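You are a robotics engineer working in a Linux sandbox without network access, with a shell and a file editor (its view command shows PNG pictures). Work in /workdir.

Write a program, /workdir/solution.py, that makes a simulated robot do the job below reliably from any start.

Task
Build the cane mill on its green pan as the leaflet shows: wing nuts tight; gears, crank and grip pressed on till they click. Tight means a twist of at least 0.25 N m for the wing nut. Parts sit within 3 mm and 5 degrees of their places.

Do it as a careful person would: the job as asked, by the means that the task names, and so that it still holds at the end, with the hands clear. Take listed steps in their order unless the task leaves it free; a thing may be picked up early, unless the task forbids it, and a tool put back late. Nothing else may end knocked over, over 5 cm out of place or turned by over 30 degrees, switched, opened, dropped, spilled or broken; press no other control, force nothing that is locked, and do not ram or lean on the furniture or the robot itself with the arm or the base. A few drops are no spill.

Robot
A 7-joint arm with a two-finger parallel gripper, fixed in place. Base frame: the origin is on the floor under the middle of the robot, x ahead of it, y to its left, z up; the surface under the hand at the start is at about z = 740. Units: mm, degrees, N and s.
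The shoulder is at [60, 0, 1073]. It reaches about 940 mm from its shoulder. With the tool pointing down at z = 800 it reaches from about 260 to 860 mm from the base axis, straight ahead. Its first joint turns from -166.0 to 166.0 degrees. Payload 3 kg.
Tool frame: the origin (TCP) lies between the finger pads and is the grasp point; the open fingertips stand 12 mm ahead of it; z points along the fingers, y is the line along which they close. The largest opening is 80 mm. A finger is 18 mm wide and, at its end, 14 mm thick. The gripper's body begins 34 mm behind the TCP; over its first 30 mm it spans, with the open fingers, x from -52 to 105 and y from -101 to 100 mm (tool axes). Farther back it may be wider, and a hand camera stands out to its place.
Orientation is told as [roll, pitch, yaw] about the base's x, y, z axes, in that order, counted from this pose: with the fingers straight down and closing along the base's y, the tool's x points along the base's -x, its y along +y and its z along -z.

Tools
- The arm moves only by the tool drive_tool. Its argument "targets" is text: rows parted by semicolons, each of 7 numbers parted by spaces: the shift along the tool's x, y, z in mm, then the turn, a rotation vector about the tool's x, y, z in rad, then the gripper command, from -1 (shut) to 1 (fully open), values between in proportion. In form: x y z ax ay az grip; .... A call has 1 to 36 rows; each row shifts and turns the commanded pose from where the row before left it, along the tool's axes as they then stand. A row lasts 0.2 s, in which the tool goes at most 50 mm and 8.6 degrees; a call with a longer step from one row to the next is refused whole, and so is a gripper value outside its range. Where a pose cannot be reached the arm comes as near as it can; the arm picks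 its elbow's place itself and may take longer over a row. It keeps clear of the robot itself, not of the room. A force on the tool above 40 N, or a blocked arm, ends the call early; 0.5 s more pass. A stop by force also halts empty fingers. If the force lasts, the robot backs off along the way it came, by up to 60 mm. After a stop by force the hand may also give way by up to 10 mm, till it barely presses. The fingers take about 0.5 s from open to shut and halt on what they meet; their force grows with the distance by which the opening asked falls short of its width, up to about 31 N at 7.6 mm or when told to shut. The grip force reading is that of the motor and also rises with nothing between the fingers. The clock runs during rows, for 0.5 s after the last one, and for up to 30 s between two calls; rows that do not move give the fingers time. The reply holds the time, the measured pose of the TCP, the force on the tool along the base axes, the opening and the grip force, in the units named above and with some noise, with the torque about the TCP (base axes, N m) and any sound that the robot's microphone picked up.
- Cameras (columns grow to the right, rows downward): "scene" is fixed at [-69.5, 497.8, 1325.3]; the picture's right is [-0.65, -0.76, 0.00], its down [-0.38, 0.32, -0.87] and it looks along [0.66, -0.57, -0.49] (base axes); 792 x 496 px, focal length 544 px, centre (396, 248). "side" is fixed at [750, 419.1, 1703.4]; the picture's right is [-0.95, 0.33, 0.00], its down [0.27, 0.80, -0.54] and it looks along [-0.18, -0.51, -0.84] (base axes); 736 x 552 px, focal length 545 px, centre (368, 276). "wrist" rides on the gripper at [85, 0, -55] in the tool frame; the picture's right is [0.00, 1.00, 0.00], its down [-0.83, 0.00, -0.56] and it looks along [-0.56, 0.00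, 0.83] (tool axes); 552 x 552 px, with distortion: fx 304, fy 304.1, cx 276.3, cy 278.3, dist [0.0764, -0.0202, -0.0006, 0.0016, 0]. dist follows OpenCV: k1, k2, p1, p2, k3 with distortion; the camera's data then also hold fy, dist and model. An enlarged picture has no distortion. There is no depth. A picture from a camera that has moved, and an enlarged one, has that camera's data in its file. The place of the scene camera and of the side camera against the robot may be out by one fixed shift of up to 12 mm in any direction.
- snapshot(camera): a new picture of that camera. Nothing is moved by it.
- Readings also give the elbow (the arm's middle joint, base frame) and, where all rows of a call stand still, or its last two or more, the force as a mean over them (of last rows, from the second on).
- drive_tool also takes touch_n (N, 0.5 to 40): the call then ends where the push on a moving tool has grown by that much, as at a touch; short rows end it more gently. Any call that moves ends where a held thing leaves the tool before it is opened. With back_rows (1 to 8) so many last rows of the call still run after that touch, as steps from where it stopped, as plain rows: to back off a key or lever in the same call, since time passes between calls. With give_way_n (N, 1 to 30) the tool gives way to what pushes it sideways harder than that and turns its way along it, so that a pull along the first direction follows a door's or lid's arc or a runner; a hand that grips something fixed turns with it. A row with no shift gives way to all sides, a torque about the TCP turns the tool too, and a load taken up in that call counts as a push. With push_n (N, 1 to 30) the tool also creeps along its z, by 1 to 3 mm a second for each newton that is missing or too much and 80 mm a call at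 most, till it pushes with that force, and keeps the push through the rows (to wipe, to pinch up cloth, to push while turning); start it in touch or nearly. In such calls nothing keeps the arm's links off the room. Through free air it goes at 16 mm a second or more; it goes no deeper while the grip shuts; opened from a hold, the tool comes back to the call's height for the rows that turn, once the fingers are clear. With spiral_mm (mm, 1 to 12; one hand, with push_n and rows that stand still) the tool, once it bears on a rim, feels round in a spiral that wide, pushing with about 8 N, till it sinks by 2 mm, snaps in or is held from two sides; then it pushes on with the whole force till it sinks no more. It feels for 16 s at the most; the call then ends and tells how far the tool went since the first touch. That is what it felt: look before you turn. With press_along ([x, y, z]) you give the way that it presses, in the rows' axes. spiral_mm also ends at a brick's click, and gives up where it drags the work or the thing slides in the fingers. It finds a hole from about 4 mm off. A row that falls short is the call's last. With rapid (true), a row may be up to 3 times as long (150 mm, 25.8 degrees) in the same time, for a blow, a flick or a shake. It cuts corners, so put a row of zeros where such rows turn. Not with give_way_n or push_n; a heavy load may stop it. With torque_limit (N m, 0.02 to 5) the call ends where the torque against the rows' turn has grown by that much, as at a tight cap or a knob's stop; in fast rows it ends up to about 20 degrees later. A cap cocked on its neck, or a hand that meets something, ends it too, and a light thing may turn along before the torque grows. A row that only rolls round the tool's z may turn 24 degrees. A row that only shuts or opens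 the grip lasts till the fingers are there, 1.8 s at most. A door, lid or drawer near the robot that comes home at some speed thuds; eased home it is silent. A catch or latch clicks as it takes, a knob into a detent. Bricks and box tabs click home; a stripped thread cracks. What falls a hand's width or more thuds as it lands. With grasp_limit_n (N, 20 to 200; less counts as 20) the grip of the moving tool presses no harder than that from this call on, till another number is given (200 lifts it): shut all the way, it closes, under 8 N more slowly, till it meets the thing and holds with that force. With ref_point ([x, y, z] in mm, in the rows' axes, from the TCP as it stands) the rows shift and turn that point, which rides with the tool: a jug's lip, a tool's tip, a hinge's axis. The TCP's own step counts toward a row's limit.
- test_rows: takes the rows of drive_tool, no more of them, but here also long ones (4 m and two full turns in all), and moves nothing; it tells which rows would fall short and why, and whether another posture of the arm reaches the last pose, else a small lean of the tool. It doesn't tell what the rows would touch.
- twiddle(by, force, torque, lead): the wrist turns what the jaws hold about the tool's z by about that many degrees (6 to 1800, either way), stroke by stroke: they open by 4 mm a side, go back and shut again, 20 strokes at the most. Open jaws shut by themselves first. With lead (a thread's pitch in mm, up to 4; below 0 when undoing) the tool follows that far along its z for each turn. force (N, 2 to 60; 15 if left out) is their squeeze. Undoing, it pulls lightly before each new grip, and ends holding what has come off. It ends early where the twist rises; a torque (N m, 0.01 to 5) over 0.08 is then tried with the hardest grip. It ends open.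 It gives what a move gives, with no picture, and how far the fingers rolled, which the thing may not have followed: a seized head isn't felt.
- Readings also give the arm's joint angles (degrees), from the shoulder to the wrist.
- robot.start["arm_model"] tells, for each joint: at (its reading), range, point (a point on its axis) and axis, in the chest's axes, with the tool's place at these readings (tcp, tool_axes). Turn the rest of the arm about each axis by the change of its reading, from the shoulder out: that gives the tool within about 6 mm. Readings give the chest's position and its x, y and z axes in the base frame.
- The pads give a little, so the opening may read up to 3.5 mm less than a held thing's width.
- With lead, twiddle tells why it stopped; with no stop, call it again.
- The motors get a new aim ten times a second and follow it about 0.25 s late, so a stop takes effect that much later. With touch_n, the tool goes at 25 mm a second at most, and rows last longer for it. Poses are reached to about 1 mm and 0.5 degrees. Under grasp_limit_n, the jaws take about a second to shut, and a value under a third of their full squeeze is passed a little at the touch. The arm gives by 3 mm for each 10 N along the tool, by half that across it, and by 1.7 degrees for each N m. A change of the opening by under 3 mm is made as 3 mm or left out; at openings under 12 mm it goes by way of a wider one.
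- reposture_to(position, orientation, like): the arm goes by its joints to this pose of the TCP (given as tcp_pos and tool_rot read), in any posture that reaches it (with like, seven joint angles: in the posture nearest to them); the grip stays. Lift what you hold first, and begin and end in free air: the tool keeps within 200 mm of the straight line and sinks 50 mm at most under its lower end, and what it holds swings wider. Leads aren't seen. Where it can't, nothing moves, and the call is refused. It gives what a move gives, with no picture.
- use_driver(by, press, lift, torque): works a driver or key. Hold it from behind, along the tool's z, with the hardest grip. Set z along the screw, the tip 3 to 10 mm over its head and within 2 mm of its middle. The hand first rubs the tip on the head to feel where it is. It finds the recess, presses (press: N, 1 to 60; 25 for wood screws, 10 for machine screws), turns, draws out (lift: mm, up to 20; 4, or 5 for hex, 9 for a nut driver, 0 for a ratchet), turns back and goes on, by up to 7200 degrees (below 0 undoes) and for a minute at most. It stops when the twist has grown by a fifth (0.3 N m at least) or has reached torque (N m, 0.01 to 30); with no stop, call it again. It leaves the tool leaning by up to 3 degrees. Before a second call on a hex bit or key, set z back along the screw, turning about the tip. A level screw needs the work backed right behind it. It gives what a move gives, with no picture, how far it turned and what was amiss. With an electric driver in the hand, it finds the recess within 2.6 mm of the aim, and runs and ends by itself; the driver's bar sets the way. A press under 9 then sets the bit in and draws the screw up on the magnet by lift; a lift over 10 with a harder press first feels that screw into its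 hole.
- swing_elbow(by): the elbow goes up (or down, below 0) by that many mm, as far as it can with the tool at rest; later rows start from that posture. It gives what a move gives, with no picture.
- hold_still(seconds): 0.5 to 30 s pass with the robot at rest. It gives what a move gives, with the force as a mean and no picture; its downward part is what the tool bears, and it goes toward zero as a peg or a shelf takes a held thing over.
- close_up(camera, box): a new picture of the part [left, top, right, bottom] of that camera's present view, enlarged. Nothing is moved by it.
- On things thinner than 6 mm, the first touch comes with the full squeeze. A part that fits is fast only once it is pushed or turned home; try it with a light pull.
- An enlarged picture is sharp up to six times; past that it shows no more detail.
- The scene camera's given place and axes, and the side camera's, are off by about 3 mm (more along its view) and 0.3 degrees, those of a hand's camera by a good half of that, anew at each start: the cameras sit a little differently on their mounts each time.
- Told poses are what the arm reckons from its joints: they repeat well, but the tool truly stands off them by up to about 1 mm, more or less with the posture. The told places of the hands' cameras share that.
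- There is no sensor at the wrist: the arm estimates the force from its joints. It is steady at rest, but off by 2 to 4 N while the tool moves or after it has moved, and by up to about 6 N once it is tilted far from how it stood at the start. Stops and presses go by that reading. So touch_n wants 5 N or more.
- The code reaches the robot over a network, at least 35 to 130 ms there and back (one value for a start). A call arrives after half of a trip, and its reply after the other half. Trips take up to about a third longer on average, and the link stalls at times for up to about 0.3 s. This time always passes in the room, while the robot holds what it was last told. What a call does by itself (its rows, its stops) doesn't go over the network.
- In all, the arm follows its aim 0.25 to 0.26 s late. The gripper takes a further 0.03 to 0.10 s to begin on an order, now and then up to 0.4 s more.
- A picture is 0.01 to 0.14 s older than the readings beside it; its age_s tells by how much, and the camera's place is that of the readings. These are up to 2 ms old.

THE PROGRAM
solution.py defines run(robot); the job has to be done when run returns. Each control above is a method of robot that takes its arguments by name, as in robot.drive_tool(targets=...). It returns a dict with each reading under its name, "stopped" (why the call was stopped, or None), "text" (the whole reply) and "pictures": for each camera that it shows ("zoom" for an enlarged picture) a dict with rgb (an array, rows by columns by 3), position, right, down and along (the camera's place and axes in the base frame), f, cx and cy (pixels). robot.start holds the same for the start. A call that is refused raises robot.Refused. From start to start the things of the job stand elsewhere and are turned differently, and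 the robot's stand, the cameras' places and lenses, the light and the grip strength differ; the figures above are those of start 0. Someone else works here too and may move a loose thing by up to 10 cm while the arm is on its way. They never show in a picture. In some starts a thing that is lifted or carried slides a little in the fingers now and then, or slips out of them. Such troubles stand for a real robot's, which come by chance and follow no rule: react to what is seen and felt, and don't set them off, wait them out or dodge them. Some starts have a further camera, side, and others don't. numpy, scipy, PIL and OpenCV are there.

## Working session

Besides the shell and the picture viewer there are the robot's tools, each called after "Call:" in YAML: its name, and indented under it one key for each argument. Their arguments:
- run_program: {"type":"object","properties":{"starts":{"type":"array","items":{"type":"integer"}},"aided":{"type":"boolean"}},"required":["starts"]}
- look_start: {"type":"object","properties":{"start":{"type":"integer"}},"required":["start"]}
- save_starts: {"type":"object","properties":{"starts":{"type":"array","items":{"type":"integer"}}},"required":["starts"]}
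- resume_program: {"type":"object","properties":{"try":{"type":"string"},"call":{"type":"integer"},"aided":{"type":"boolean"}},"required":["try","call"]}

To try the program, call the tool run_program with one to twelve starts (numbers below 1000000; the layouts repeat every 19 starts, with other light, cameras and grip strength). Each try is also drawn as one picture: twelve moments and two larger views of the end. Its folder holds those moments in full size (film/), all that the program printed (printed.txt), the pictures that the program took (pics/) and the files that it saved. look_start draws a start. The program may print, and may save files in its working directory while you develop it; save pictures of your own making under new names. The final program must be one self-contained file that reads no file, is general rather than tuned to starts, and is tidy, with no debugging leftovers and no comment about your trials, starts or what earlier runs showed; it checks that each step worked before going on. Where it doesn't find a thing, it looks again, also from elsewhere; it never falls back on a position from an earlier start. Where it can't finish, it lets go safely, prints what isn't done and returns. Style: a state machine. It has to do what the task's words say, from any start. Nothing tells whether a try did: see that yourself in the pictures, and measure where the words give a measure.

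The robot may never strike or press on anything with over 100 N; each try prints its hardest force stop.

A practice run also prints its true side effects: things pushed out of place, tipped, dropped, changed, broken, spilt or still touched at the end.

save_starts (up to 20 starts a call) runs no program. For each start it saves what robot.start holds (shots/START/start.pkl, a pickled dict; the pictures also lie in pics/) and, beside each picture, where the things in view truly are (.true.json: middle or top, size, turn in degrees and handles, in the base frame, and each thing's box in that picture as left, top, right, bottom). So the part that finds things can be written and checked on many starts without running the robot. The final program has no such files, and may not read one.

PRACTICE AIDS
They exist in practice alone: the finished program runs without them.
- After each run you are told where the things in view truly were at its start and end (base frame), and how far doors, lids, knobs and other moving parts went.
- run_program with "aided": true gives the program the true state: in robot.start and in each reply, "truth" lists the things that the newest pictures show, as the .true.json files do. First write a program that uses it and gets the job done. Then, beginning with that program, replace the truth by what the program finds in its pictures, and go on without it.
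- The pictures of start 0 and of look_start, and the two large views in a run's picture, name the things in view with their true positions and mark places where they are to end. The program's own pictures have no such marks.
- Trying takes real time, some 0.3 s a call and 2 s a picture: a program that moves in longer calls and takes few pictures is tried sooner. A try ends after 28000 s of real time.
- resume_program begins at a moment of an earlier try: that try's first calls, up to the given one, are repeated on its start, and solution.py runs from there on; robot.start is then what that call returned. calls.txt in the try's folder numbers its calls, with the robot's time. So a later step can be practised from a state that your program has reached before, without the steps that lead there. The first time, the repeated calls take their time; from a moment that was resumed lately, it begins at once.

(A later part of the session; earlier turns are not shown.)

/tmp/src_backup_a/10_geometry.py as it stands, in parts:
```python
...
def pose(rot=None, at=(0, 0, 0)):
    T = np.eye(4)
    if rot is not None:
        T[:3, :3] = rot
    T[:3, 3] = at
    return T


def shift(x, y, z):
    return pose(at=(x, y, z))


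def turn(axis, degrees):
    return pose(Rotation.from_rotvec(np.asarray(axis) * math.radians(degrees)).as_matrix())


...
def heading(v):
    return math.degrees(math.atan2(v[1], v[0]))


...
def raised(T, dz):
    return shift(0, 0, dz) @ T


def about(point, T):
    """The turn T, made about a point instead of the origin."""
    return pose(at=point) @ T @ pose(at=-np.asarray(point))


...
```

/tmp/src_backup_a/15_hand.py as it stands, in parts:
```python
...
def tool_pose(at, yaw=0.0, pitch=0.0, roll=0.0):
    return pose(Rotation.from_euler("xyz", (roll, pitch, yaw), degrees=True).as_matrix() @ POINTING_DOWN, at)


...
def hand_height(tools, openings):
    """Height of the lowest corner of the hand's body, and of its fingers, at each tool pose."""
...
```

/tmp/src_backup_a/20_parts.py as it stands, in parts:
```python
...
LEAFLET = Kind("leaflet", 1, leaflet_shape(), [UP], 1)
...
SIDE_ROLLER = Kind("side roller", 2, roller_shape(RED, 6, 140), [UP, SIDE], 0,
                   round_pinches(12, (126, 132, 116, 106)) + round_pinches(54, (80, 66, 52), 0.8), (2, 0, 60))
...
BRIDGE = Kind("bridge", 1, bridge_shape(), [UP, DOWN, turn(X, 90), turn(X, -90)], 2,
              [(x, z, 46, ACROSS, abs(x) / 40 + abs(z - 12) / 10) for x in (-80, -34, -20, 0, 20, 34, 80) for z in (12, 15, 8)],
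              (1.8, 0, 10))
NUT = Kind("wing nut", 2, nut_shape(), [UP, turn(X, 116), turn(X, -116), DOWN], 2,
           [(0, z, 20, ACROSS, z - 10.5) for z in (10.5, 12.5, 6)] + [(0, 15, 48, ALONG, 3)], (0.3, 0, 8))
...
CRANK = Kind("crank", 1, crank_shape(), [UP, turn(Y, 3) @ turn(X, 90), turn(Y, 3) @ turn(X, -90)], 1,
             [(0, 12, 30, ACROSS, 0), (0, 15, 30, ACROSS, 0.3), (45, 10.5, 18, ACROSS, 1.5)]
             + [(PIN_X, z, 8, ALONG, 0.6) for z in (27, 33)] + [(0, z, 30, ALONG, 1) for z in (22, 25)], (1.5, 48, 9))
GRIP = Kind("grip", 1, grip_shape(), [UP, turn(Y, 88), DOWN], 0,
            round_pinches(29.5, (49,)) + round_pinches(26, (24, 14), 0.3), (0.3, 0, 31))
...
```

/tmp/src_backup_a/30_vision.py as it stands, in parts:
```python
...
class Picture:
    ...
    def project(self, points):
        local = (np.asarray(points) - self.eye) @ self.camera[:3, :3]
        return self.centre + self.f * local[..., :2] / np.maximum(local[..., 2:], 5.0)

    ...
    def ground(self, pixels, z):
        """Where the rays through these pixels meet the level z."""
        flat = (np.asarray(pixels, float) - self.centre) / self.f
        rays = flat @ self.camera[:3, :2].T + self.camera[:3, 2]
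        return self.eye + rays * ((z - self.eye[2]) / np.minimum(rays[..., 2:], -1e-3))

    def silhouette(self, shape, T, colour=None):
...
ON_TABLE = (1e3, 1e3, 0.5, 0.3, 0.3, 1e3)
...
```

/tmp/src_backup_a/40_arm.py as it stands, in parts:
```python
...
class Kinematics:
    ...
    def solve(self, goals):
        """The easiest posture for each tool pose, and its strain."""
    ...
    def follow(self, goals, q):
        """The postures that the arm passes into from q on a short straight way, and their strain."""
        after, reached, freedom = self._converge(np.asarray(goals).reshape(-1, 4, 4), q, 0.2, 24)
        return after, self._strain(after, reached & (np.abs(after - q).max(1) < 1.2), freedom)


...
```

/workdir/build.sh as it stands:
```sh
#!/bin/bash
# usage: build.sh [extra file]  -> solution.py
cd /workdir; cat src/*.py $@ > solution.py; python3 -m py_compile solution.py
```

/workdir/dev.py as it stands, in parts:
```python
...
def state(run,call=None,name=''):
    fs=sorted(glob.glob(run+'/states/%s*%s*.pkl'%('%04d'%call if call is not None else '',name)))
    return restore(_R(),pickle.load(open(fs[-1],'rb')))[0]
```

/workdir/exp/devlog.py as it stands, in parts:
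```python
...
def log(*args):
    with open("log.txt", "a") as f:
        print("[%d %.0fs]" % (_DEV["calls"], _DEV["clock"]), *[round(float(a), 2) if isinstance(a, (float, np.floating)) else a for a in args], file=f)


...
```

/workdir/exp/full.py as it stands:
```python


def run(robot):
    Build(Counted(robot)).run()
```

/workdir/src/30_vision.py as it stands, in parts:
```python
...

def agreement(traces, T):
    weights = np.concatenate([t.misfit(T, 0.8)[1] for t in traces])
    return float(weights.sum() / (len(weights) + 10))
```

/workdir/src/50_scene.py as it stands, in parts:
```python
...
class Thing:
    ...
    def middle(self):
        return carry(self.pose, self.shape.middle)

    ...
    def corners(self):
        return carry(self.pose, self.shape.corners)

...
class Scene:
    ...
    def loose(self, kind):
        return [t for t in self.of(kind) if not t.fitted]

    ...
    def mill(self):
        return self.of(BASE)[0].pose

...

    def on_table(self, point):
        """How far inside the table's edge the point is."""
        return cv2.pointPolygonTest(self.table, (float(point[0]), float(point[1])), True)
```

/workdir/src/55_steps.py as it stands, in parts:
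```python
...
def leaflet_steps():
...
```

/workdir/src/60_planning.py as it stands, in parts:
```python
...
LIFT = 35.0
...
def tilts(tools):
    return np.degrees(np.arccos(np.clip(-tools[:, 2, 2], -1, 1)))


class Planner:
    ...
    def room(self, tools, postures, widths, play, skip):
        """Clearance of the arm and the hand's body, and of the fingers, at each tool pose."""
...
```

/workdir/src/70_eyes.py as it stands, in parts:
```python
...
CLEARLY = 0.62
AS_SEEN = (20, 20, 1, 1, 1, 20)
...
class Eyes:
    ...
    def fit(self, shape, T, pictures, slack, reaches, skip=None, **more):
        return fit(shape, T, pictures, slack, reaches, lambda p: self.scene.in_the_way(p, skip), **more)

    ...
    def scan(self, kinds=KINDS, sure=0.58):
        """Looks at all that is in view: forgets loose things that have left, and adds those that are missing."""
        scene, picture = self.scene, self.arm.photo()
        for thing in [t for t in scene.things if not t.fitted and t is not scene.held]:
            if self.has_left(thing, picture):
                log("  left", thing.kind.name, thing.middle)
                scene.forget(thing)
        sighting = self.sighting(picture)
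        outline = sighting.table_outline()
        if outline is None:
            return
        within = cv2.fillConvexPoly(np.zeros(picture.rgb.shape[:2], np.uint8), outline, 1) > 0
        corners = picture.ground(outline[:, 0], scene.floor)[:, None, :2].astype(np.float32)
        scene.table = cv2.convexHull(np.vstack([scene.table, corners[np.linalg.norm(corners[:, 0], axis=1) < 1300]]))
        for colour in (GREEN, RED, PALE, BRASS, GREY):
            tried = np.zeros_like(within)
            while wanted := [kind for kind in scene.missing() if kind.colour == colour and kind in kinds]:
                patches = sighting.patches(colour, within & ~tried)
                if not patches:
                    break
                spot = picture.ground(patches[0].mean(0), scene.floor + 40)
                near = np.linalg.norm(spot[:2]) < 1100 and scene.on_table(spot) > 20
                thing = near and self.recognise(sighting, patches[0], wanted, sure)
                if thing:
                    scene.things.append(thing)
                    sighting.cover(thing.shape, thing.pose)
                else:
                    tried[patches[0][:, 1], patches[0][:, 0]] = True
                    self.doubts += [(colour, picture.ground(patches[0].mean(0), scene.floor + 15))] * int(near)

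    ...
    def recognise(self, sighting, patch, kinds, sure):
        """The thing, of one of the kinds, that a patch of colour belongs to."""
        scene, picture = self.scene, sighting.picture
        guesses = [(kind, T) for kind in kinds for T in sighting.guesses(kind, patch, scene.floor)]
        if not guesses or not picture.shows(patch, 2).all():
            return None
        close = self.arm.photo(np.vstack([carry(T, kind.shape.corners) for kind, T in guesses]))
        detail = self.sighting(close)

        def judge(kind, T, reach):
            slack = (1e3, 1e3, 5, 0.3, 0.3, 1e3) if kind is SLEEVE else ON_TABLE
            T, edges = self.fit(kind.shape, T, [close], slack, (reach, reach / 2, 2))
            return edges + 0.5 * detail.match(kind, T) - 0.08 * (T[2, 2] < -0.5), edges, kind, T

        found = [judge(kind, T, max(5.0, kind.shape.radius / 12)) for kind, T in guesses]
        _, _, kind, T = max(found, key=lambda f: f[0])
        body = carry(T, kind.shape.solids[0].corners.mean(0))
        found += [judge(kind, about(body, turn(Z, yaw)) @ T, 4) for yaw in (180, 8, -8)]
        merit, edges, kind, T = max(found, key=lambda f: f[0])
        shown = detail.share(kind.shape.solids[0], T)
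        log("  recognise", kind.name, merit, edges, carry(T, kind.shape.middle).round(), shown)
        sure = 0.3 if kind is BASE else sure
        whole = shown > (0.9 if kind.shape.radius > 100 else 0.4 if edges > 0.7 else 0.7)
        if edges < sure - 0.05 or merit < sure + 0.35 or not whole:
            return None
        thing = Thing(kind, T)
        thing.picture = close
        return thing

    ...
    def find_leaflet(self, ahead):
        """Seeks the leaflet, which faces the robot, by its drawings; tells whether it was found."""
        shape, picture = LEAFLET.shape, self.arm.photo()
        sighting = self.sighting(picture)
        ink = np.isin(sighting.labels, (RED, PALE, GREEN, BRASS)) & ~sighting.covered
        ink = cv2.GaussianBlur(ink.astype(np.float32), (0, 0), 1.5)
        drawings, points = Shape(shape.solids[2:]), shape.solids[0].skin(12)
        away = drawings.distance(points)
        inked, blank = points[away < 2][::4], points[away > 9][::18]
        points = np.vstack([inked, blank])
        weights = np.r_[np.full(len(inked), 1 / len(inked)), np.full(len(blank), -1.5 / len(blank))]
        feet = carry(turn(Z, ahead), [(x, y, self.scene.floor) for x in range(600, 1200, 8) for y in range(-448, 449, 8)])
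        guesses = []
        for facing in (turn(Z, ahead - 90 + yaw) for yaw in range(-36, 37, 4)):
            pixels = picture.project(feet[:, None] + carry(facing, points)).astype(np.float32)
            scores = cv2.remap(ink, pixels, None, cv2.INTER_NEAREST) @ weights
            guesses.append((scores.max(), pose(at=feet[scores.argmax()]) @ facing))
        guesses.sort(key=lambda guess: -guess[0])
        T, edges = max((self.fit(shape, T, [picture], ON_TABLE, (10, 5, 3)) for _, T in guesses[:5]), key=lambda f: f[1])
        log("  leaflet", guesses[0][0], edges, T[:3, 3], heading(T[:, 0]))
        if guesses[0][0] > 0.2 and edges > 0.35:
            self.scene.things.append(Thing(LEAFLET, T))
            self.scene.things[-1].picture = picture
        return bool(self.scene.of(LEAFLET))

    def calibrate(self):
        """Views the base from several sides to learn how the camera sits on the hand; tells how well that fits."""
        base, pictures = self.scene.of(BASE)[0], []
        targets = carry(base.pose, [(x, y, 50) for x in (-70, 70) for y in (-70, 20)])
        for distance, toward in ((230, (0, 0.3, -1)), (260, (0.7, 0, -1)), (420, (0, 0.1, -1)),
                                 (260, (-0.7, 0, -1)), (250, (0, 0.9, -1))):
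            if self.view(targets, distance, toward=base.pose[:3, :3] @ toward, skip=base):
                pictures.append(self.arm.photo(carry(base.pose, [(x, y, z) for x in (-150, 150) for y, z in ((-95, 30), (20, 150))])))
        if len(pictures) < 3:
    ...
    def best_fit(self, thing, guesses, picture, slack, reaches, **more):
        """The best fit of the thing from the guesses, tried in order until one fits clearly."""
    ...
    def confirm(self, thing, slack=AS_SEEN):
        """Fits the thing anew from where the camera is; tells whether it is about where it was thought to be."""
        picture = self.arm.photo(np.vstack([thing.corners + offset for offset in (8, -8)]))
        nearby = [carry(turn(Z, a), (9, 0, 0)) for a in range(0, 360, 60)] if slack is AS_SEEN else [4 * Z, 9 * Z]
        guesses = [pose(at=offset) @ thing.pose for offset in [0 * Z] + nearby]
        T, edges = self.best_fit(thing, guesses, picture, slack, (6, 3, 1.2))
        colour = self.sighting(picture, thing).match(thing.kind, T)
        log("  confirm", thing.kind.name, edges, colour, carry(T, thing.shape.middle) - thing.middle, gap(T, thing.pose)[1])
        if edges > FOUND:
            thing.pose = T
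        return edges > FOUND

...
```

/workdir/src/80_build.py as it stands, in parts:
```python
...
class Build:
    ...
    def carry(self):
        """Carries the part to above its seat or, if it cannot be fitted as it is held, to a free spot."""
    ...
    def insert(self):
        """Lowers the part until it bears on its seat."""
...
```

View /workdir/tmp/a.png

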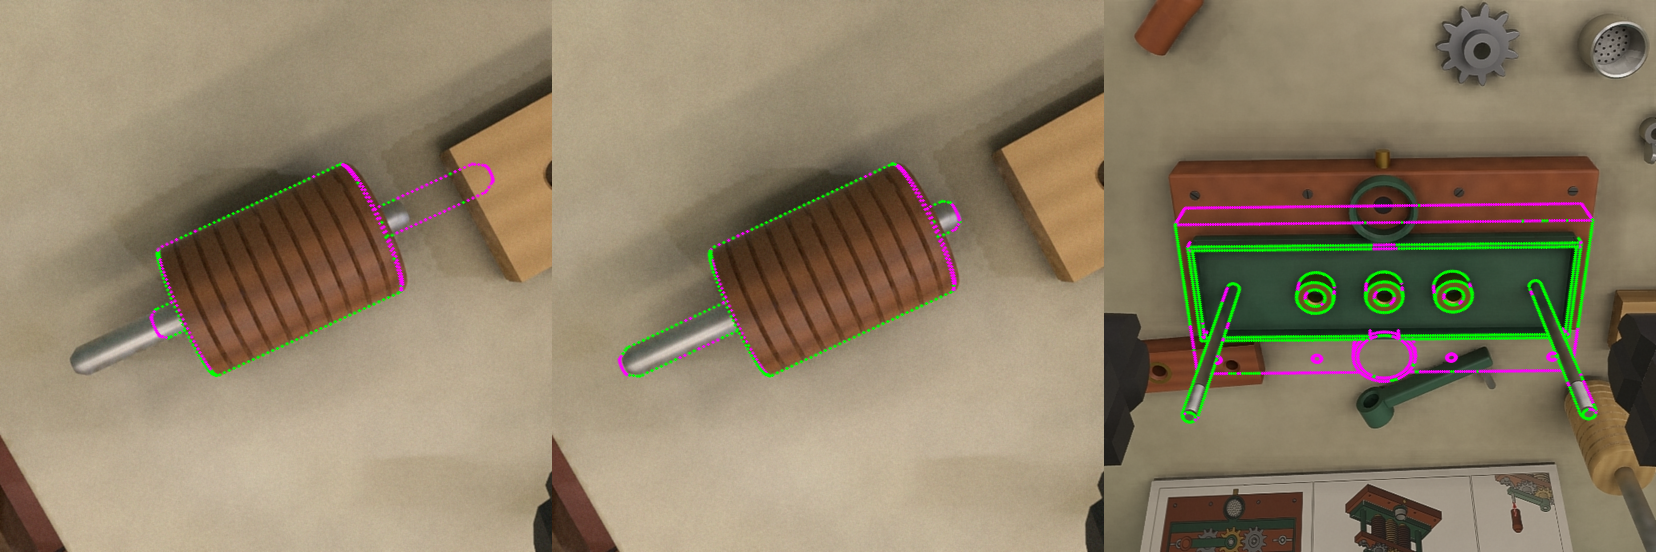

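```bash
cd /workdir && cat > /tmp/ed.py <<'P'
def sub(f,a,b):
    f='/workdir/src/'+[x for x in __import__('os').listdir('/workdir/src') if x.startswith(str(f))][0]
    s=open(f).read(); assert s.count(a)==1,(f,a,s.count(a)); open(f,'w').write(s.replace(a,b))
def between(f,a,b,new):
    f='/workdir/src/'+[x for x in __import__('os').listdir('/workdir/src') if x.startswith(str(f))][0]
    s=open(f).read(); assert s.count(a)==1,(f,a,s.count(a)); i=s.index(a); j=s.index(b,i+len(a)) if b else len(s)
    open(f,'w').write(s[:i]+new+s[j:])
P
python3 - <<'P'
import sys; sys.path.insert(0,'/tmp'); from ed import *
sub(30,'''def agreement(traces, T):''','''def beside(T, distance):
    """The pose shifted over the table along the thing and across it."""
    along = heading(T[:, 2] if abs(T[2, 2]) < 0.7 else T[:, 0])
    return [pose(at=carry(turn(Z, along + a), distance * X)) @ T for a in (0, 180, 90, 270)]


def agreement(traces, T):''')
between(70,'''        body = carry(T, kind.shape.solids[0].corners.mean(0))''','''        shown =''','''        body = carry(T, kind.shape.solids[0].corners.mean(0))
        for yaws in ((0, 8, -8), (180,)):
            turned = [judge(kind, about(body, turn(Z, yaw)) @ T, 4) for yaw in yaws]
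            found += turned + [judge(kind, near, 2.5) for near in beside(max(turned, key=lambda f: f[0])[3], 3)]
        merit, edges, kind, T = max(found, key=lambda f: f[0])
''')
sub(70,"(reach, reach / 2, 2))","(reach, reach / 2 + 0.5, 1.7))")
sub(70,'''        within = cv2.fillConvexPoly(np.zeros(picture.rgb.shape[:2], np.uint8), outline, 1) > 0
''','''        fixed = [np.argwhere(picture.silhouette(t.shape, t.pose))[:, None, ::-1] for t in scene.things if t.fitted]
        within = np.zeros(picture.rgb.shape[:2], np.uint8)
        within = cv2.fillConvexPoly(within, cv2.convexHull(np.vstack([outline] + fixed).astype(np.int32)), 1) > 0
''')
sub(70,'''        scene.table = cv2.convexHull(np.vstack([scene.table, corners[np.linalg.norm(corners[:, 0], axis=1) < 1300]]))
''','''        scene.extend_table(corners[np.linalg.norm(corners, axis=1) < 1300])
''')
sub(70,"picture.ground(outline[:, 0], scene.floor)[:, None, :2].astype(np.float32)","picture.ground(outline[:, 0], scene.floor)[:, :2]")
sub(50,'''    def on_table(self, point):''','''    def extend_table(self, points):
        self.table = cv2.convexHull(np.vstack([self.table, points[:, None, :2].astype(np.float32)]))

    def on_table(self, point):''')
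between(70,'''        guesses = []
        for facing in''','''    def calibrate''','''        facings = [turn(Z, ahead - 90 + yaw) for yaw in range(-36, 37, 4)]
        scores = np.array([cv2.remap(ink, picture.project(feet[:, None] + carry(facing, points)).astype(np.float32),
                                     None, cv2.INTER_NEAREST) @ weights for facing in facings])
        found = []
        for _ in range(5):
            spot = feet[scores.max(0).argmax()]
            near = np.linalg.norm(feet - spot, axis=1) < 50
            for i in np.argsort(-scores[:, near].max(1))[:4]:
                T = pose(at=feet[near][scores[i, near].argmax()]) @ facings[i]
                found.append(self.fit(shape, T, [picture], ON_TABLE, (10, 5, 3)))
            scores[:, near] = -1
        T, edges = max(found, key=lambda f: f[1])
        log("  leaflet", edges, T[:3, 3], heading(T[:, 0]), np.round([f[1] for f in found], 2).max(), np.median([f[1] for f in found]))
        if edges > 0.25:
            self.scene.things.append(Thing(LEAFLET, T))
            self.scene.things[-1].picture = picture
            self.scene.extend_table(self.scene.things[-1].corners)
        return edges > 0.25

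''')
sub(70,'''        nearby = [carry(turn(Z, a), (9, 0, 0)) for a in range(0, 360, 60)] if slack is AS_SEEN else [4 * Z, 9 * Z]
        guesses = [pose(at=offset) @ thing.pose for offset in [0 * Z] + nearby]
        T, edges = self.best_fit(thing, guesses, picture, slack, (6, 3, 1.2))
''','''        T = thing.pose
        others = beside(T, 8) + beside(T, 16) if slack is AS_SEEN else [raised(T, 4), raised(T, 9)]
        T, edges = self.best_fit(thing, [T] + others, picture, slack, (5, 2.5, 1.2))
        if edges < CLEARLY:
            T, edges = self.best_fit(thing, [T] + beside(T, 3), picture, slack, (2.5, 1.2))
''')
P
cat > /tmp/plan2.py <<'P'
import sys; sys.path.insert(0,'/tmp'); from plan import *
def world2(run,n):
    b=state('runs/%03d_start%d'%(run,n),name='begin_step'); return b.arm,b.scene,b.planner
if __name__=='__main__':
  for n in map(int,sys.argv[2:]):
    arm,sc,pl=world2(int(sys.argv[1]),n); t=time.time(); out=[]
    for step in leaflet_steps():
        r=do(arm,sc,pl,step)
        if 'NO' in r or 'LOOP' in r or ('>' in r and step.kind not in (CRANK,GRIP)): out.append(step.kind.name+' '+r)
    print(n,'; '.join(out),'%.0fs'%(time.time()-t),flush=True)
P
(python3 /tmp/plan2.py 19 1 4 9 10 > /tmp/p1.txt 2>&1 &) ; python3 /tmp/plan2.py 19 11 12 14 15 17 2>&1 | cut -c1-600; sleep 3; cut -c1-900 /tmp/p1.txt
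```

```text
11 bridge NOMOVE1; crank NOMOVE1 15s
12 side roller NOMOVE1; sleeve NOMOVE0 12s
14 grip NOMOVE1 11s
15 wing nut NOMOVE1 8s
17 side roller 12.3(22,22,w54)>4.3(45,45,w12) 15s
1 grip NOMOVE1 15s
4 wing nut 6.4(15,15,w20)>2.7(0,0,w20); wing nut NOMOVE1 8s
9 side roller 8.6(15,15,w54)>4.3(37,53,w12); crank NOMOVE1 16s
10 drive roller NOMOVE0; side roller NOMOVE1; wing nut NOMOVE0; steel gear 7.5(52,53,w26)>0.0(0,0,w26); grip NOMOVE1 15s
```

```bash
cd /workdir && cat > /tmp/d2.py <<'P'
import sys; sys.path.insert(0,'/tmp'); from plan2 import *
arm,sc,pl=world2(19,11)
for z in (752,810,870):
  out=[]
  for tilt in (0,10,20,30,40,50,60,75):
    rs=np.arange(780,1060,5); ok=np.isfinite(arm.kinematics.solve([tool_pose((r,0,z),0,-tilt) for r in rs])[1]); out.append(rs[ok].max())
  print(z,out)
def why(n,kind,near):
    arm,sc,pl=world2(19,n); steps=leaflet_steps()
    for st in steps:
        if st.kind is kind: break
        l=sc.loose(st.kind)
        if l: l[0].pose=sc.mill@st.seat; l[0].fitted=True
    th=min(sc.loose(kind),key=lambda t:np.linalg.norm(t.middle[:2]-near))
    g,w,rel=kind.grasps; tools=th.pose@g
    body,fing=hand_height(tools,w+8); a=(body>sc.floor+3)&(fing>sc.floor+.7)&(tilts(tools)<100)
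    tools,w=tools[a],w[a]; q,s=arm.kinematics.solve(tools); r=np.isfinite(s)
    up=np.isfinite(arm.kinematics.follow(shift(0,0,LIFT)@tools,q)[1]); back=np.isfinite(arm.kinematics.follow(tools@shift(0,0,-70),q)[1])
    b,f=pl.room(tools,q,w,8,th); c=(b>3)&(f>.7)
    print(n,kind.name,th.middle.round(),'r',np.linalg.norm(th.middle[:2]).round(),'floor ok',a.sum(),'reach',r.sum(),'+up',(r&up).sum(),'+back',(r&up&back).sum(),'clear',c.sum(),'both',(c&r).sum(),(c&r&up&back).sum(),'best body',b[r&(f>.7)].max(initial=-99).round(1),'fing',f[r&(b>3)].max(initial=-99).round(1))
    i=np.flatnonzero(c&r&up&back)[:6]; print('   ',[(int(tilts(tools)[k]),int(w[k])) for k in i])
for a in [(11,BRIDGE,(829,-430)),(11,CRANK,(868,-106)),(12,SIDE_ROLLER,(574,154)),(12,SIDE_ROLLER,(889,325)),(14,GRIP,(828,-439)),(15,NUT,(686,-25)),(15,NUT,(768,129)),(1,GRIP,(718,-88)),(4,NUT,(563,627)),(4,NUT,(726,122)),(9,CRANK,(286,-115)),(10,SIDE_ROLLER,(847,404)),(10,GRIP,(833,-122))]: why(*a)
P
python3 /tmp/d2.py
```

```text
Traceback (most recent call last):
  File "/tmp/d2.py", line 6, in <module>
    rs=np.arange(780,1060,5); ok=np.isfinite(arm.kinematics.solve([tool_pose((r,0,z),0,-tilt) for r in rs])[1]); out.append(rs[ok].max())
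                                                                                                                            ~~~~~~~~~~^^
ValueError: zero-size array to reduction operation maximum which has no identity
```

```bash
cd /workdir && sed -i 's/rs\[ok\].max())/int(rs[ok].max(initial=0)))/' /tmp/d2.py && python3 /tmp/d2.py
```

```text
752 [855, 885, 915, 930, 945, 945, 935, 0]
810 [860, 895, 925, 945, 960, 965, 960, 935]
870 [865, 900, 930, 955, 970, 980, 980, 960]
11 bridge [ 832. -427.  749.] r 935.0 floor ok 200 reach 0 +up 0 +back 0 clear 177 both 0 0 best body -99.0 fing -99.0
    []
11 crank [ 868. -104.  752.] r 874.0 floor ok 18 reach 4 +up 4 +back 4 clear 3 both 0 0 best body -39.3 fing -99.0
    []
12 side roller [576. 154. 767.] r 597.0 floor ok 310 reach 268 +up 267 +back 266 clear 0 both 0 0 best body 0.0 fing 0.0
    []
12 side roller [890. 329. 810.] r 949.0 floor ok 2552 reach 413 +up 407 +back 368 clear 1609 both 263 228 best body 30.0 fing 30.0
    [(90, 12), (82, 12), (60, 12), (52, 12), (45, 12), (37, 12)]
14 grip [ 826. -439.  755.] r 935.0 floor ok 20 reach 0 +up 0 +back 0 clear 8 both 0 0 best body -99.0 fing -99.0
    []
15 wing nut [685. -27. 752.] r 685.0 floor ok 26 reach 22 +up 22 +back 22 clear 0 both 0 0 best body 0.0 fing -99.0
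    []
15 wing nut [767. 127. 752.] r 778.0 floor ok 22 reach 17 +up 17 +back 16 clear 14 both 10 10 best body 30.0 fing 3.5
    [(0, 20), (0, 20), (0, 20), (7, 20), (15, 20), (7, 20)]
1 grip [718. -87. 755.] r 723.0 floor ok 20 reach 20 +up 20 +back 20 clear 0 both 0 0 best body 0.0 fing -99.0
    []
4 wing nut [563. 623. 752.] r 840.0 floor ok 22 reach 0 +up 0 +back 0 clear 22 both 0 0 best body -99.0 fing -99.0
    []
4 wing nut [724. 121. 752.] r 734.0 floor ok 22 reach 20 +up 20 +back 19 clear 3 both 2 2 best body 16.9 fing 2.1
    [(22, 20), (15, 20)]
9 crank [ 285. -113.  753.] r 307.0 floor ok 18 reach 2 +up 0 +back 0 clear 18 both 2 0 best body 30.0 fing 3.2
    []
10 side roller [847. 404. 768.] r 939.0 floor ok 310 reach 0 +up 0 +back 0 clear 261 both 0 0 best body -99.0 fing -99.0
    []
10 grip [ 834. -121.  755.] r 843.0 floor ok 20 reach 9 +up 9 +back 9 clear 0 both 0 0 best body -17.5 fing -99.0
    []
```

```bash
cd /workdir && ./build.sh exp/devlog.py exp/full.py
```

```text
(no output)
```

Call:
run_program:
  starts: [2,3]
  aided: true

```text
start 2: the program ran to its end; ended at 933 s after 678 calls; force stops 0; side effects: none; picture: runs/020_start2/film.png
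truly, at the start (base frame, mm): side roller middle [575.0, 561.0, 810.0], turned -66.0 degrees; side roller middle [757.0, 240.0, 767.0], turned -93.0 degrees; drive roller middle [796.0, 302.0, 822.0], turned 164.0 degrees; spacer sleeve middle [562.0, 425.0, 796.0], turned -90.0 degrees; spacer sleeve middle [562.0, 345.0, 796.0], turned -90.0 degrees; mill bridge middle [651.0, -479.0, 750.0], turned 62.0 degrees; juice strainer middle [448.0, 428.0, 756.0], turned 46.0 degrees; wing nut middle [691.0, 129.0, 751.0], turned 3.0 degrees; wing nut middle [730.0, 78.0, 751.0], turned -133.0 degrees; brass gear middle [447.0, -222.0, 754.0], turned 90.0 degrees; steel gear middle [356.0, -414.0, 752.0], turned 147.0 degrees; steel gear middle [386.0, -35.0, 752.0], turned -129.0 degrees; mill crank middle [707.0, -61.0, 752.0], turned 68.0 degrees; crank grip middle [636.0, -192.0, 754.0], turned -106.0 degrees
truly, at the end (base frame, mm): side roller middle [582.0, -56.0, 852.0], turned 30.0 degrees; side roller middle [582.0, 56.0, 852.0], turned -119.0 degrees; drive roller middle [582.0, 0.0, 865.0], turned -36.0 degrees; spacer sleeve middle [582.0, -125.0, 828.0], turned -91.0 degrees; spacer sleeve middle [582.0, 125.0, 828.0], turned -34.0 degrees; mill bridge middle [582.0, 0.0, 886.0], turned -90.0 degrees; juice strainer middle [511.0, 0.0, 786.0], turned -10.0 degrees; wing nut middle [582.0, 125.0, 907.0], turned 52.0 degrees; wing nut middle [582.0, -125.0, 907.0], turned 52.0 degrees; brass gear middle [582.0, 0.0, 911.0], turned 105.0 degrees; steel gear middle [582.0, 56.0, 910.0], turned 139.0 degrees; steel gear middle [582.0, -56.0, 910.0], turned 173.0 degrees; mill crank middle [581.0, -54.0, 947.0], turned -91.0 degrees; crank grip middle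 [636.0, -192.0, 754.0], turned -106.0 degrees
Not done: grip

start 3: the program ran to its end; ended at 812 s after 596 calls; force stops 1, the hardest at 40 N; side effects: none; picture: runs/020_start3/film.png
truly, at the start (base frame, mm): side roller middle [536.0, 558.0, 810.0], turned 119.0 degrees; side roller middle [822.0, 397.0, 810.0], turned 133.0 degrees; drive roller middle [785.0, 94.0, 822.0], turned -59.0 degrees; spacer sleeve middle [617.0, 461.0, 796.0], turned -100.0 degrees; spacer sleeve middle [602.0, 382.0, 796.0], turned -100.0 degrees; mill bridge middle [701.0, -282.0, 750.0], turned -94.0 degrees; juice strainer middle [470.0, 258.0, 756.0], turned -143.0 degrees; wing nut middle [400.0, 202.0, 751.0], turned -141.0 degrees; wing nut middle [528.0, 419.0, 751.0], turned 108.0 degrees; brass gear middle [469.0, -416.0, 754.0], turned 171.0 degrees; steel gear middle [502.0, -137.0, 752.0], turned -14.0 degrees; steel gear middle [463.0, 6.0, 752.0], turned 18.0 degrees; mill crank middle [812.0, -310.0, 752.0], turned 72.0 degrees; crank grip middle [393.0, -286.0, 754.0], turned -81.0 degrees
truly, at the end (base frame, mm): side roller middle [632.0, 156.0, 852.0], turned 154.0 degrees; side roller middle [632.0, 44.0, 852.0], turned -122.0 degrees; drive roller middle [632.0, 100.0, 865.0], turned -90.0 degrees; spacer sleeve middle [631.0, -25.0, 828.0], turned -79.0 degrees; spacer sleeve middle [632.0, 225.0, 828.0], turned -143.0 degrees; mill bridge middle [632.0, 100.0, 886.0], turned 90.0 degrees; juice strainer middle [561.0, 100.0, 786.0], turned -139.0 degrees; wing nut middle [632.0, 225.0, 907.0], turned -130.0 degrees; wing nut middle [632.0, -25.0, 907.0], turned 64.0 degrees; brass gear middle [632.0, 100.0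, 911.0], turned -125.0 degrees; steel gear middle [632.0, 44.0, 910.0], turned 175.0 degrees; steel gear middle [632.0, 157.0, 910.0], turned 79.0 degrees; mill crank middle [811.0, -311.0, 752.0], turned 72.0 degrees; crank grip middle [393.0, -286.0, 754.0], turned -81.0 degrees
Not done: crank, grip
```

```bash
cd /workdir; cat > lg.sh <<'P'
#!/bin/bash
# lg.sh run [width] [pattern]
grep -v "recognise\|STATE \(approach\|grasp\|lift\|carry\|align\|insert\|release\|check\|press\)\|at grasp None\|hover\|eased\|stroke.*False" $1/log.txt | grep "${3:-.}" | sed 's/  */ /g; s/\[ /[/g; s/ \]/]/g; s/\. / /g; s/\.\]/]/g; s/-0 /0 /g; s/-0\]/0]/g; s/ [0-9]*s\]/]/; s/STATE //' | cut -c1-${2:-150}
P
./lg.sh runs/020_start2 110 | head -150
```

```text
[0] find_mill strainer
[3] survey strainer
[5] leaflet 0.42 [802.7 14.2 740.1] -90.18 0.42 0.06
[39] doubt 1 [686 -400.5 755]
[42] missing []
[54] calibrated [-0.1 -1.2 -0.6 0.6 -1.2 -0.6] [581.4 -1.1 741.2]
[54] begin_step strainer
[54] choose strainer
[56] confirm strainer 0.85 0.92 [0 -0.6 0.1] 0.84
[57] move 0.2 True grasp at [0 0 28] w 42 tilt [0.1] at [447.5 426.7 757.5]
[60] confirm strainer 0.85 0.64 [0.2 0 -0.2] 0.82
[63] width 40.6 42 40.1 [1.2 0.9 1]
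[65] held 0.83 [0.7 0.5 -0.5] [0.6 -0.5 -0.1]
[68] carried True True tilt [0.8] 40.6 None
[69] held 0.82 [0.3 -1 -0.4] [0 0.1 -0.2]
[69] mill 0.81 [0.2 -0.1 0 0]
[74] held 0.88 [-0.7 0.2 0.4] [0.4 -0.3 -0.2]
[74] inserted None 0.14 -0.29 0.5 [-2.3 1.3 10.5] [-0.2 0.2 0] []
[77] confirm strainer 0.88 0.0 [-0.6 0 0.2] 0.41
[77] check True 0.63 0.22 0.21 False
[77] begin_step drive roller
[77] choose drive roller
[80] confirm drive roller 0.82 0.76 [-1.8 -0.7 0.8] 0.76
[81] move 0.22 True grasp at [-0.5 -0.6 142.9] w 16 tilt [15.1] at [795 300.6 824.5]
[84] confirm drive roller 0.81 0.48 [0.3 0.5 0.1] 1.21
[87] width 15.7 16 39.4 [0.3 0.5 1.3]
[89] held 0.76 [-0.2 0 0.6] [-0.4 0.2 0.9]
[91] carried True True tilt [15.5] 15.7 None
[92] held 0.75 [-2.4 -1.2 0.4] [0.3 -0.2 0.4]
[92] mill 0.81 [-0.3 0 0 0]
[97] held 0.74 [-0.4 -0.1 -0.1] [0 -0.1 0.4]
[97] inserted stopped in row 6: 0.07 1.29 0.14 [1.6 -0.7 1.1] [-0.1 -0.1 0] []
[100] confirm drive roller 0.77 0.0 [-0.2 -0.2 0.9] 0.8
[100] check True 0.09 0.92 0.11 False
[100] begin_step side roller
[100] choose side roller
[102] confirm side roller 0.55 0.98 [0.6 0.4 0] 0.48
[103] move 7.97 False grasp at [-3 0 65.6] w 54 tilt [8] at [755.1 240 768.2]
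[106] confirm side roller 0.68 0.93 [-0.2 -0.4 0.3] 0.28
[109] width 53.4 54 39.9 [0.9 0.5 1.6]
[111] held 0.79 [-0.1 -0.7 -0.6] [-0.3 0.8 0.1]
[114] carried True False tilt [8.2] 53.4 None
[114] set_down side roller
[115] held 0.81 [-1 -2.1 0.7] [0.4 -0.7 0.1]
[117] set down stopped in row 5: the force on the tool changed by as much as was asked; the commanded pose now
[119] choose side roller
[121] confirm side roller 0.56 0.98 [-0.9 0.1 0.1] 0.64
[122] move 5.3 True grasp at [-2.4 0 127.8] w 12 tilt [36.9] at [355.5 321.2 768.3]
[122] no clear route -10.76
[124] REFUSED reposture_to it found no way there; nothing moved
[126] REFUSED reposture_to it found no way there; nothing moved
[128] REFUSED reposture_to it found no way there; nothing moved
[128] choose side roller
[130] confirm side roller 0.6 0.98 [0.6 -0.2 0.3] 0.22
[131] move 6.03 True grasp at [-2.5 0.7 127.5] w 12 tilt [33] at [356.1 321 768.6]
[134] confirm side roller 0.8 0.81 [-1.8 -2.5 -0.1] 0.64
[137] width 11.5 12 40.0 [0.2 1.7 2.2]
[139] held 0.66 [-3.9 0.8 -12.9] [-0.7 -2.7 0.1]
[140] REFUSED reposture_to it found no way there; nothing moved
[143] carried True True tilt [57.2] 11.5 None
[144] held 0.62 [-15.9 1.6 3.1] [-5.1 -17.4 -0.2]
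[146] carried True True tilt [39.2] 11.5 None
[147] held 0.66 [-0.1 0.5 -0.8] [0.2 0.5 0]
[147] mill 0.8 [0.1 -0.7 0 0]
[152] held 0.63 [0.3 -0.2 0.7] [-0.1 -0.4 0.1]
[152] inserted stopped in row 3: 0.47 14.85 0.35 [0.8 -0.9 -0.4] [0 -0.1 0.1] []
[152] free_part side roller
[154] held 0.64 [-0.3 0.1 0] [0.1 -0.3 0.1]
[154] mill 0.69 [-0.1 -0.1 0 0]
[159] held 0.63 [-0.8 -0.6 0] [-0.2 -0.3 0]
[159] inserted stopped in row 3: 1.18 14.99 0.3 [0.5 0.8 1.6] [0 -0.2 0.2] []
[159] free_part side roller
[160] spiral None
[162] held 0.67 [-0.5 -0.3 -0.8] [-0.4 -1.5 0]
[162] inserted stopped in row 3: 2.36 12.75 2.04 [2.4 -1 1.1] [0.2 -0.1 0.2] []
[162] free_part side roller
[164] held 0.65 [-1.3 -0.2 0.1] [-0.3 -1.2 0.1]
[164] mill 0.64 [-0.3 0 0 0]
[169] held 0.66 [-0.8 -0.3 0.3] [-0.4 -0.7 0.1]
[169] inserted stopped in row 4: 1.48 13.1 0.67 [2.5 0.6 1.3] [-0.1 -0.1 0.2] []
[169] free_part side roller
[170] spiral None
[172] held 0.66 [-1.2 -0.3 0.7] [-0.3 -1.2 -0.2]
[172] inserted stopped in row 3: 5.24 12.51 1.97 [0.9 -2.1 1.2] [0.2 -0.1 -0.3] []
[172] free_part side roller
[176] carried True False tilt [20] 11.5 None
[176] set_down side roller
[177] held 0.63 [-1 0 -0.8] [0 -1.1 0]
[179] set down stopped in row 5: the force on the tool changed by as much as was asked; the commanded pose now
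[181] choose side roller
[183] confirm side roller 0.26 0.4 [-0.3 -20.2 0] 2.31
[185] confirm side roller 0.13 -0.05 [-0.2 -18.8 0] 5.18
[185] search side roller
[188] doubt 1 [359.7 273.4 756.2]
[191] missing []
[191] choose side roller
[193] confirm side roller 0.58 0.97 [-0.3 0 0] 0.94
[194] move 4.16 True grasp at [-2.1 0 128.1] w 12 tilt [46] at [361.7 257.9 768.1]
[197] confirm side roller 0.7 0.94 [0 -0.1 0.2] 0.04
[200] width 11.5 12 39.6 [0.5 0.5 2.1]
[202] held 0.67 [-0.5 -3.6 -18.1] [0 -17.3 -0.2]
[204] carried True True tilt [27.2] 11.5 None
[205] held 0.74 [0 -0.4 0] [-0.1 -2.5 -0.5]
[205] mill 0.78 [-0.2 -0.2 -0.1 0.1]
[210] held 0.77 [-0.9 0.3 0.2] [0 0.7 -0.3]
[210] inserted stopped in row 6: 1.5 1.31 0.7 [1.7 0.5 -1.7] [-0.1 0.1 -0.1] []
[213] confirm side roller 0.77 0.0 [-0.8 -0.1 1.1] 0.55
[213] check True 1.29 1.1 0.51 False
[213] begin_step side roller
[213] choose side roller
[215] confirm side roller 0.93 0.91 [-1 -0.9 0.9] 0.29
[216] move 0.07 True grasp at [-0.3 -0.3 129] w 12 tilt [7.6] at [574.5 560 812.3]
[219] confirm side roller 0.84 0.79 [-0.2 0.5 0.1] 2.33
[222] width 11.5 12 40.0 [1 0.8 2.6]
[224] held 0.75 [-0.3 0.3 0.1] [-0.5 0.3 -0.5]
[227] carried True True tilt [8.1] 11.5 None
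[228] held 0.72 [-2 0.3 -0.3] [0.3 -0.3 -0.8]
[228] mill 0.83 [0.1 0 -0.1 0]
[233] held 0.75 [-0.5 -0.2 0.5] [0 0.5 -0.6]
[233] inserted stopped in row 6: 0.6 1.01 0.56 [-0.4 0.4 1.4] [0.1 0.1 0.1] []
[236] confirm side roller 0.79 0.0 [-0.4 0.3 1.4] 0.99
[236] check True 0.17 1.42 0.49 False
[236] begin_step sleeve
[236] choose sleeve
[240] confirm sleeve 0.9 0.0 [-0.6 0 0] 0.83
[241] move 1.25 True grasp at [0 0 95] w 22 tilt [0.1] at [561.2 343.9 797.2]
[244] confirm sleeve 0.92 0.0 [0.2 0.4 0] 3.22
[247] width 19.8 22 40.2 [-0.6 1.9 3.7]
[249] held 0.93 [0.2 -0.2 0.1] [0.2 0.4 -0.4]
[252] carried True True tilt [0.4] 19.8 None
[253] held 0.93 [-1.2 0.6 -0.4] [-0.1 0.1 0]
[253] mill 0.88 [-0.4 -0.4 0 0]
[258] held 0.92 [0.3 0.1 0.3] [-0.1 0.1 0]
[258] inserted None 0.74 9.53 0.39 [2.6 0.7 1] [0.1 0 0] []
[261] confirm sleeve 0.93 0.0 [-0.7 0.2 0.2] 0.64
[261] check True 0.77 0.2 0.1 False
[261] begin_step sleeve
[261] choose sleeve
[265] confirm sleeve 0.88 0.0 [-0.7 0.3 0.3] 2.16
[266] move 1.25 True grasp at [0 0 95] w 22 tilt [0.2] at [561.2 424.7 796.4]
[269] confirm sleeve 0.92 0.0 [0 -0.7 0.3] 0.25
[272] width 21.4 22 39.9 [1.6 0 2.9]
[274] held 0.9 [-0.2 -0.2 0.4] [1.1 -0.7 -0.1]
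[277] carried True True tilt [1.6] 21.4 None
[278] held 0.9 [0.3 -0.3 -0.1] [0.2 0 0]
[278] mill 0.76 [0.2 0.2 0 0]
[283] held 0.83 [-0.5 0.2 0.3] [-0.3 -0.1 0]
[283] inserted None 0.59 9.38 0.07 [0 -0.3 1.9] [0.1 0.1 0.2] []
[286] confirm sleeve 0.86 0.0 [-0.2 -0.1 0.3] 0.46
[286] check True 0.14 0.28 0.24 False
```

```bash
cd /workdir && ./lg.sh runs/020_start2 120 | tail -n +151 | grep -v "begin_step\|mill 0\|width\|confirm.* 0\.[7-9][0-9]* \|held 0\.[789]"; echo; ./lg.sh runs/020_start3 140 | grep -v "begin_step\|mill 0\|width\|confirm.* 0\.[7-9][0-9]* \|held 0\.[789]\|choose\|carried True\|check True" | cut -c1-140
```

```text
[286] choose bridge
[289] move 6.79 True grasp at [80.4 0 18] w 46 tilt [7.8] at [650.3 -479.7 751.8]
[300] carried True True tilt [7.5] 45.8 None
[306] inserted stopped in row 21: 0.5 -0.08 0.12 [0.8 0.7 3.4] [-0.2 0.1 0] []
[309] check True 0.15 0.03 0.09 False
[309] choose wing nut
[314] move 3.47 True grasp at [-0.4 0 15.5] w 20 tilt [7.5] at [690.1 128.6 752.2]
[326] carried True True tilt [7.5] 18.9 None
[332] inserted stopped in row 5: 0.21 17.75 0.45 [0.7 1.4 2.2] [-0.1 0.3 0] []
[332] free_part wing nut
[339] inserted stopped in row 6: 1.12 8.35 0.25 [-1.4 0.6 2.4] [0 -0.2 -0.1] []
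[342] check True 0.75 8.26 0.22 False
[342] thread wing nut
[423] stroke 179.5 True 0.85 -0.17
[425] check True 0.42 -0.46 0.59 True
[425] choose wing nut
[429] move 4.01 True grasp at [0.4 0 15.5] w 20 tilt [7.5] at [729.1 77 752.3]
[439] carried True True tilt [7.5] 18.9 None
[445] inserted stopped in row 6: 0.42 8.55 0.5 [0 1.6 2.8] [-0.1 0 0] []
[448] check True 0.52 8.35 0.71 False
[448] thread wing nut
[529] stroke 202.6 True 0.62 -0.23
[531] confirm wing nut 0.48 0.0 [0.5 0 -0.2] 0.46
[531] check True 0.41 -0.46 0.17 True
[533] shaft [0.6 -0.6]
[533] choose brass gear
[537] move 1.05 True grasp at [0.3 -0.3 28] w 26 tilt [7.5] at [446.5 -223.3 755.4]
[548] carried True True tilt [7.2] 25.6 None
[554] inserted stopped in row 15: 0.74 1.55 0.63 [2.3 2.7 -1.6] [-0.1 0.3 0.1] []
[555] pressed 20 None False [0.1 2.9 18] 1.35
[556] pressed 30 None True [-4.2 2.9 27.4] -0.35
[560] check True 1.19 0.13 0.59 True
[564] shaft [0.3 0.3]
[564] choose steel gear
[568] move 0.0 True grasp at [0 0 23] w 26 tilt [0.1] at [356.2 -415 753.9]
[579] carried True True tilt [0.2] 24.0 None
[585] inserted stopped in row 9: 0.36 1.26 0.09 [-1.2 1.9 2.8] [-0.1 0 0] []
[586] pressed 20 None False [-6.7 1.7 18.4] 1.06
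[587] pressed 30 None True [-9.3 0.3 27.5] -2.24
[591] check True 0.97 0.04 0.07 True
[596] shaft [0.1 -0.6]
[596] choose steel gear
[600] move 0.9 True grasp at [0.8 0 25.4] w 26 tilt [15] at [385.9 -35.3 753.9]
[611] carried True True tilt [14.9] 25.6 None
[617] inserted stopped in row 8: 0.27 1.13 0.01 [0.5 2.4 1.6] [-0.1 0.1 0.2] []
[618] pressed 20 None False [-1.9 3.4 18.1] 0.93
[619] pressed 30 None True [-5.6 2.5 25.7] -1.87
[623] check True 0.28 0.19 0.1 True
[625] shaft [-0.2 -0.8]
[625] choose crank
[628] move 7.94 False grasp at [0 2.9 25.8] w 30 tilt [15.3] at [704.8 -64.9 753.7]
[640] carried True False tilt [30] 29.4 None
[640] set_down crank
[643] set down stopped in row 5: the force on the tool changed by as much as was asked; the commanded pose now lies on t
[645] choose crank
[648] move 1.0 True grasp at [0 0 25] w 30 tilt [0.3] at [392.3 -352.9 762]
[656] held 0.62 [0.5 -2.3 -2] [0.7 0 -1]
[659] carried True True tilt [1] 29.8 None
[665] held 0.67 [-1.1 0 0.8] [0.5 0 0.1]
[665] inserted None 0.58 1.22 0.51 [2.7 1.2 4.6] [0.2 0.3 0.1] []
[666] pressed 20 None False [1.1 0.9 18.2] 0.82
[667] pressed 30 None True [-3.6 1.2 28.3] -1.28
[671] confirm crank 0.61 0.0 [0.9 -1.1 -2.2] 1.87
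[671] check True 1.1 -0.44 1.86 True
[673] shaft [1.3 -1.6]
[673] choose grip
[676] give_up grip
[676] finish grip

[0] find_mill strainer
[3] survey strainer
[5] leaflet 0.42 [865.4 38.3 740] -91.99 0.42 0.06
[41] doubt 2 [608.9 362.3 755]
[45] doubt 2 [780.1 110.4 755]
[48] missing []
[58] calibrated [-1 0.9 1.2 0.9 -0.9 0.9] [631.1 99.7 740.4]
[62] move 0.2 True grasp at [0 0 28] w 42 tilt [0.1] at [468.3 257.5 756.7]
[79] inserted stopped in row 6: 0.33 -0.01 0.29 [-0.9 1 0.9] [-0.2 -0.1 0] []
[86] move 0.0 True grasp at [0 0 143] w 16 tilt [0.1] at [784.6 93.6 824]
[103] inserted stopped in row 6: 0.77 1.3 0.46 [1.2 0.2 -2.3] [0.1 0.2 0] []
[111] move 0.0 True grasp at [0 0 129] w 12 tilt [0.1] at [535.2 557.7 811.3]
[128] inserted stopped in row 6: 0.89 0.99 0.34 [0.2 -0.8 -0.9] [0.1 0.1 -0.1] []
[136] move 0.88 True grasp at [1 0.6 128.8] w 12 tilt [22.6] at [821.3 396.8 811.4]
[144] no clear route -0.36
[153] inserted stopped in row 6: 0.78 1.08 0.21 [-0.9 -0.7 -0.2] [-0.1 -0.2 -0.2] []
[160] confirm sleeve 0.42 0.0 [3.6 6.4 0.1] 6.64
[162] confirm sleeve 0.64 0.0 [4.4 7.3 0.1] 1.7
[163] move 1.25 True grasp at [0 0 95] w 22 tilt [0.3] at [602 382 788.7]
[171] held 0.66 [-0.2 -0.3 2.4] [2.4 1.8 0.1]
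[174] set_down sleeve
[175] held 0.67 [-1.2 -1.3 0.3] [-0.1 -0.2 0.3]
[177] set down None -3.61 [-0.7 -0.6 0.1]
[182] move 1.25 True grasp at [0 0 95] w 22 tilt [0] at [404.1 557.6 788.5]
[199] inserted None 1.15 9.3 0.2 [0.2 -0.2 0.5] [0 0 -0.1] []
[207] move 1.25 True grasp at [0 0 95] w 22 tilt [0.2] at [615.9 459.3 796.1]
[224] inserted None 1.28 9.15 0.31 [-0.7 -0.2 -1.2] [0 -0.1 0.1] []
[230] move 6.79 True grasp at [80.4 0 18] w 46 tilt [7.3] at [700.5 -282.2 750.9]
[246] inserted stopped in row 21: 0.72 -0.13 0.2 [-1 -0.8 2.4] [-0.1 0.1 -0.2] []
[254] move 1.77 True grasp at [0 0 13.5] w 20 tilt [0.1] at [398.5 200.6 751.4]
[271] inserted stopped in row 6: 0.73 8.26 0.15 [0.8 0.1 0.5] [-0.1 0.1 -0.1] []
[274] thread wing nut
[355] stroke 178.4 True 0.86 -0.66
[361] move 0.96 True grasp at [0 0 13.5] w 20 tilt [0.2] at [526.4 418.4 751.4]
[378] inserted stopped in row 5: 0.34 18.0 0.21 [-1.6 -2.2 0.7] [0.1 -0.1 0.1] []
[378] free_part wing nut
[385] inserted stopped in row 4: 0.09 17.82 0.18 [-0.9 -1.3 2.3] [0 0 -0.1] []
[385] free_part wing nut
[386] spiral stopped in row 8: it sank and bears again, or is held from two sides; the commanded pose is now the measured one
[388] inserted stopped in row 2: 0.9 8.25 0.09 [1.7 -0.9 1.4] [0 0.1 -0.1] []
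[391] thread wing nut
[472] stroke 195.7 True 0.81 -0.12
[476] shaft [0.1 -0.1]
[479] move 1.03 True grasp at [0 0 25.5] w 26 tilt [0.1] at [469 -415.5 754.6]
[497] inserted stopped in row 15: 0.53 1.64 0.33 [1.5 -0.5 2.3] [-0.1 0 0.1] []
[498] pressed 20 None False [-1.3 -0.5 18.1] 1.12
[499] pressed 30 None True [-6 -2.3 26.9] -1.88
[507] shaft [0.2 -0.5]
[511] move 0.33 True grasp at [0.4 -0.1 25.5] w 26 tilt [7.5] at [461.3 5.7 753.1]
[528] inserted stopped in row 9: 0.14 1.04 0.05 [-0.4 -2.1 1.2] [0.3 -0.1 0] []
[529] pressed 20 None False [-4.6 -2.6 17.9] 0.54
[530] pressed 30 stopped in row 5: the force on the tool True [-4.2 -3 3.1] -1.46
[538] shaft [0.2 -0.4]
[542] move 0.0 True grasp at [0 0 23] w 26 tilt [0] at [500.5 -136.3 753.1]
[559] inserted None 0.18 0.97 0.2 [-2.5 -1.3 4.3] [0.1 -0.2 0] []
[560] pressed 20 None True [-5.3 -0.2 18.5] -1.83
[566] shaft [0.1 -0.3]
[569] move 9.55 False grasp at [0 3 24.6] w 30 tilt [8.1] at [810.7 -312.9 752.8]
[579] REFUSED reposture_to it found no way there; nothing moved
[580] REFUSED reposture_to it found no way there; nothing moved
[581] REFUSED reposture_to it found no way there; nothing moved
[581] carried False False tilt [8] 29.6 None
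[582] REFUSED reposture_to it found no way there; nothing moved
[583] REFUSED reposture_to it found no way there; nothing moved
[584] REFUSED reposture_to it found no way there; nothing moved
[584] carried False False tilt [8] 29.6 None
[585] REFUSED reposture_to it found no way there; nothing moved
[586] REFUSED reposture_to it found no way there; nothing moved
[587] REFUSED reposture_to it found no way there; nothing moved
[587] carried False False tilt [8] 29.6 None
[588] REFUSED reposture_to it found no way there; nothing moved
[589] REFUSED reposture_to it found no way there; nothing moved
[590] REFUSED reposture_to it found no way there; nothing moved
[590] carried False False tilt [8] 29.6 None
[590] give_up crank
[594] finish crank
```

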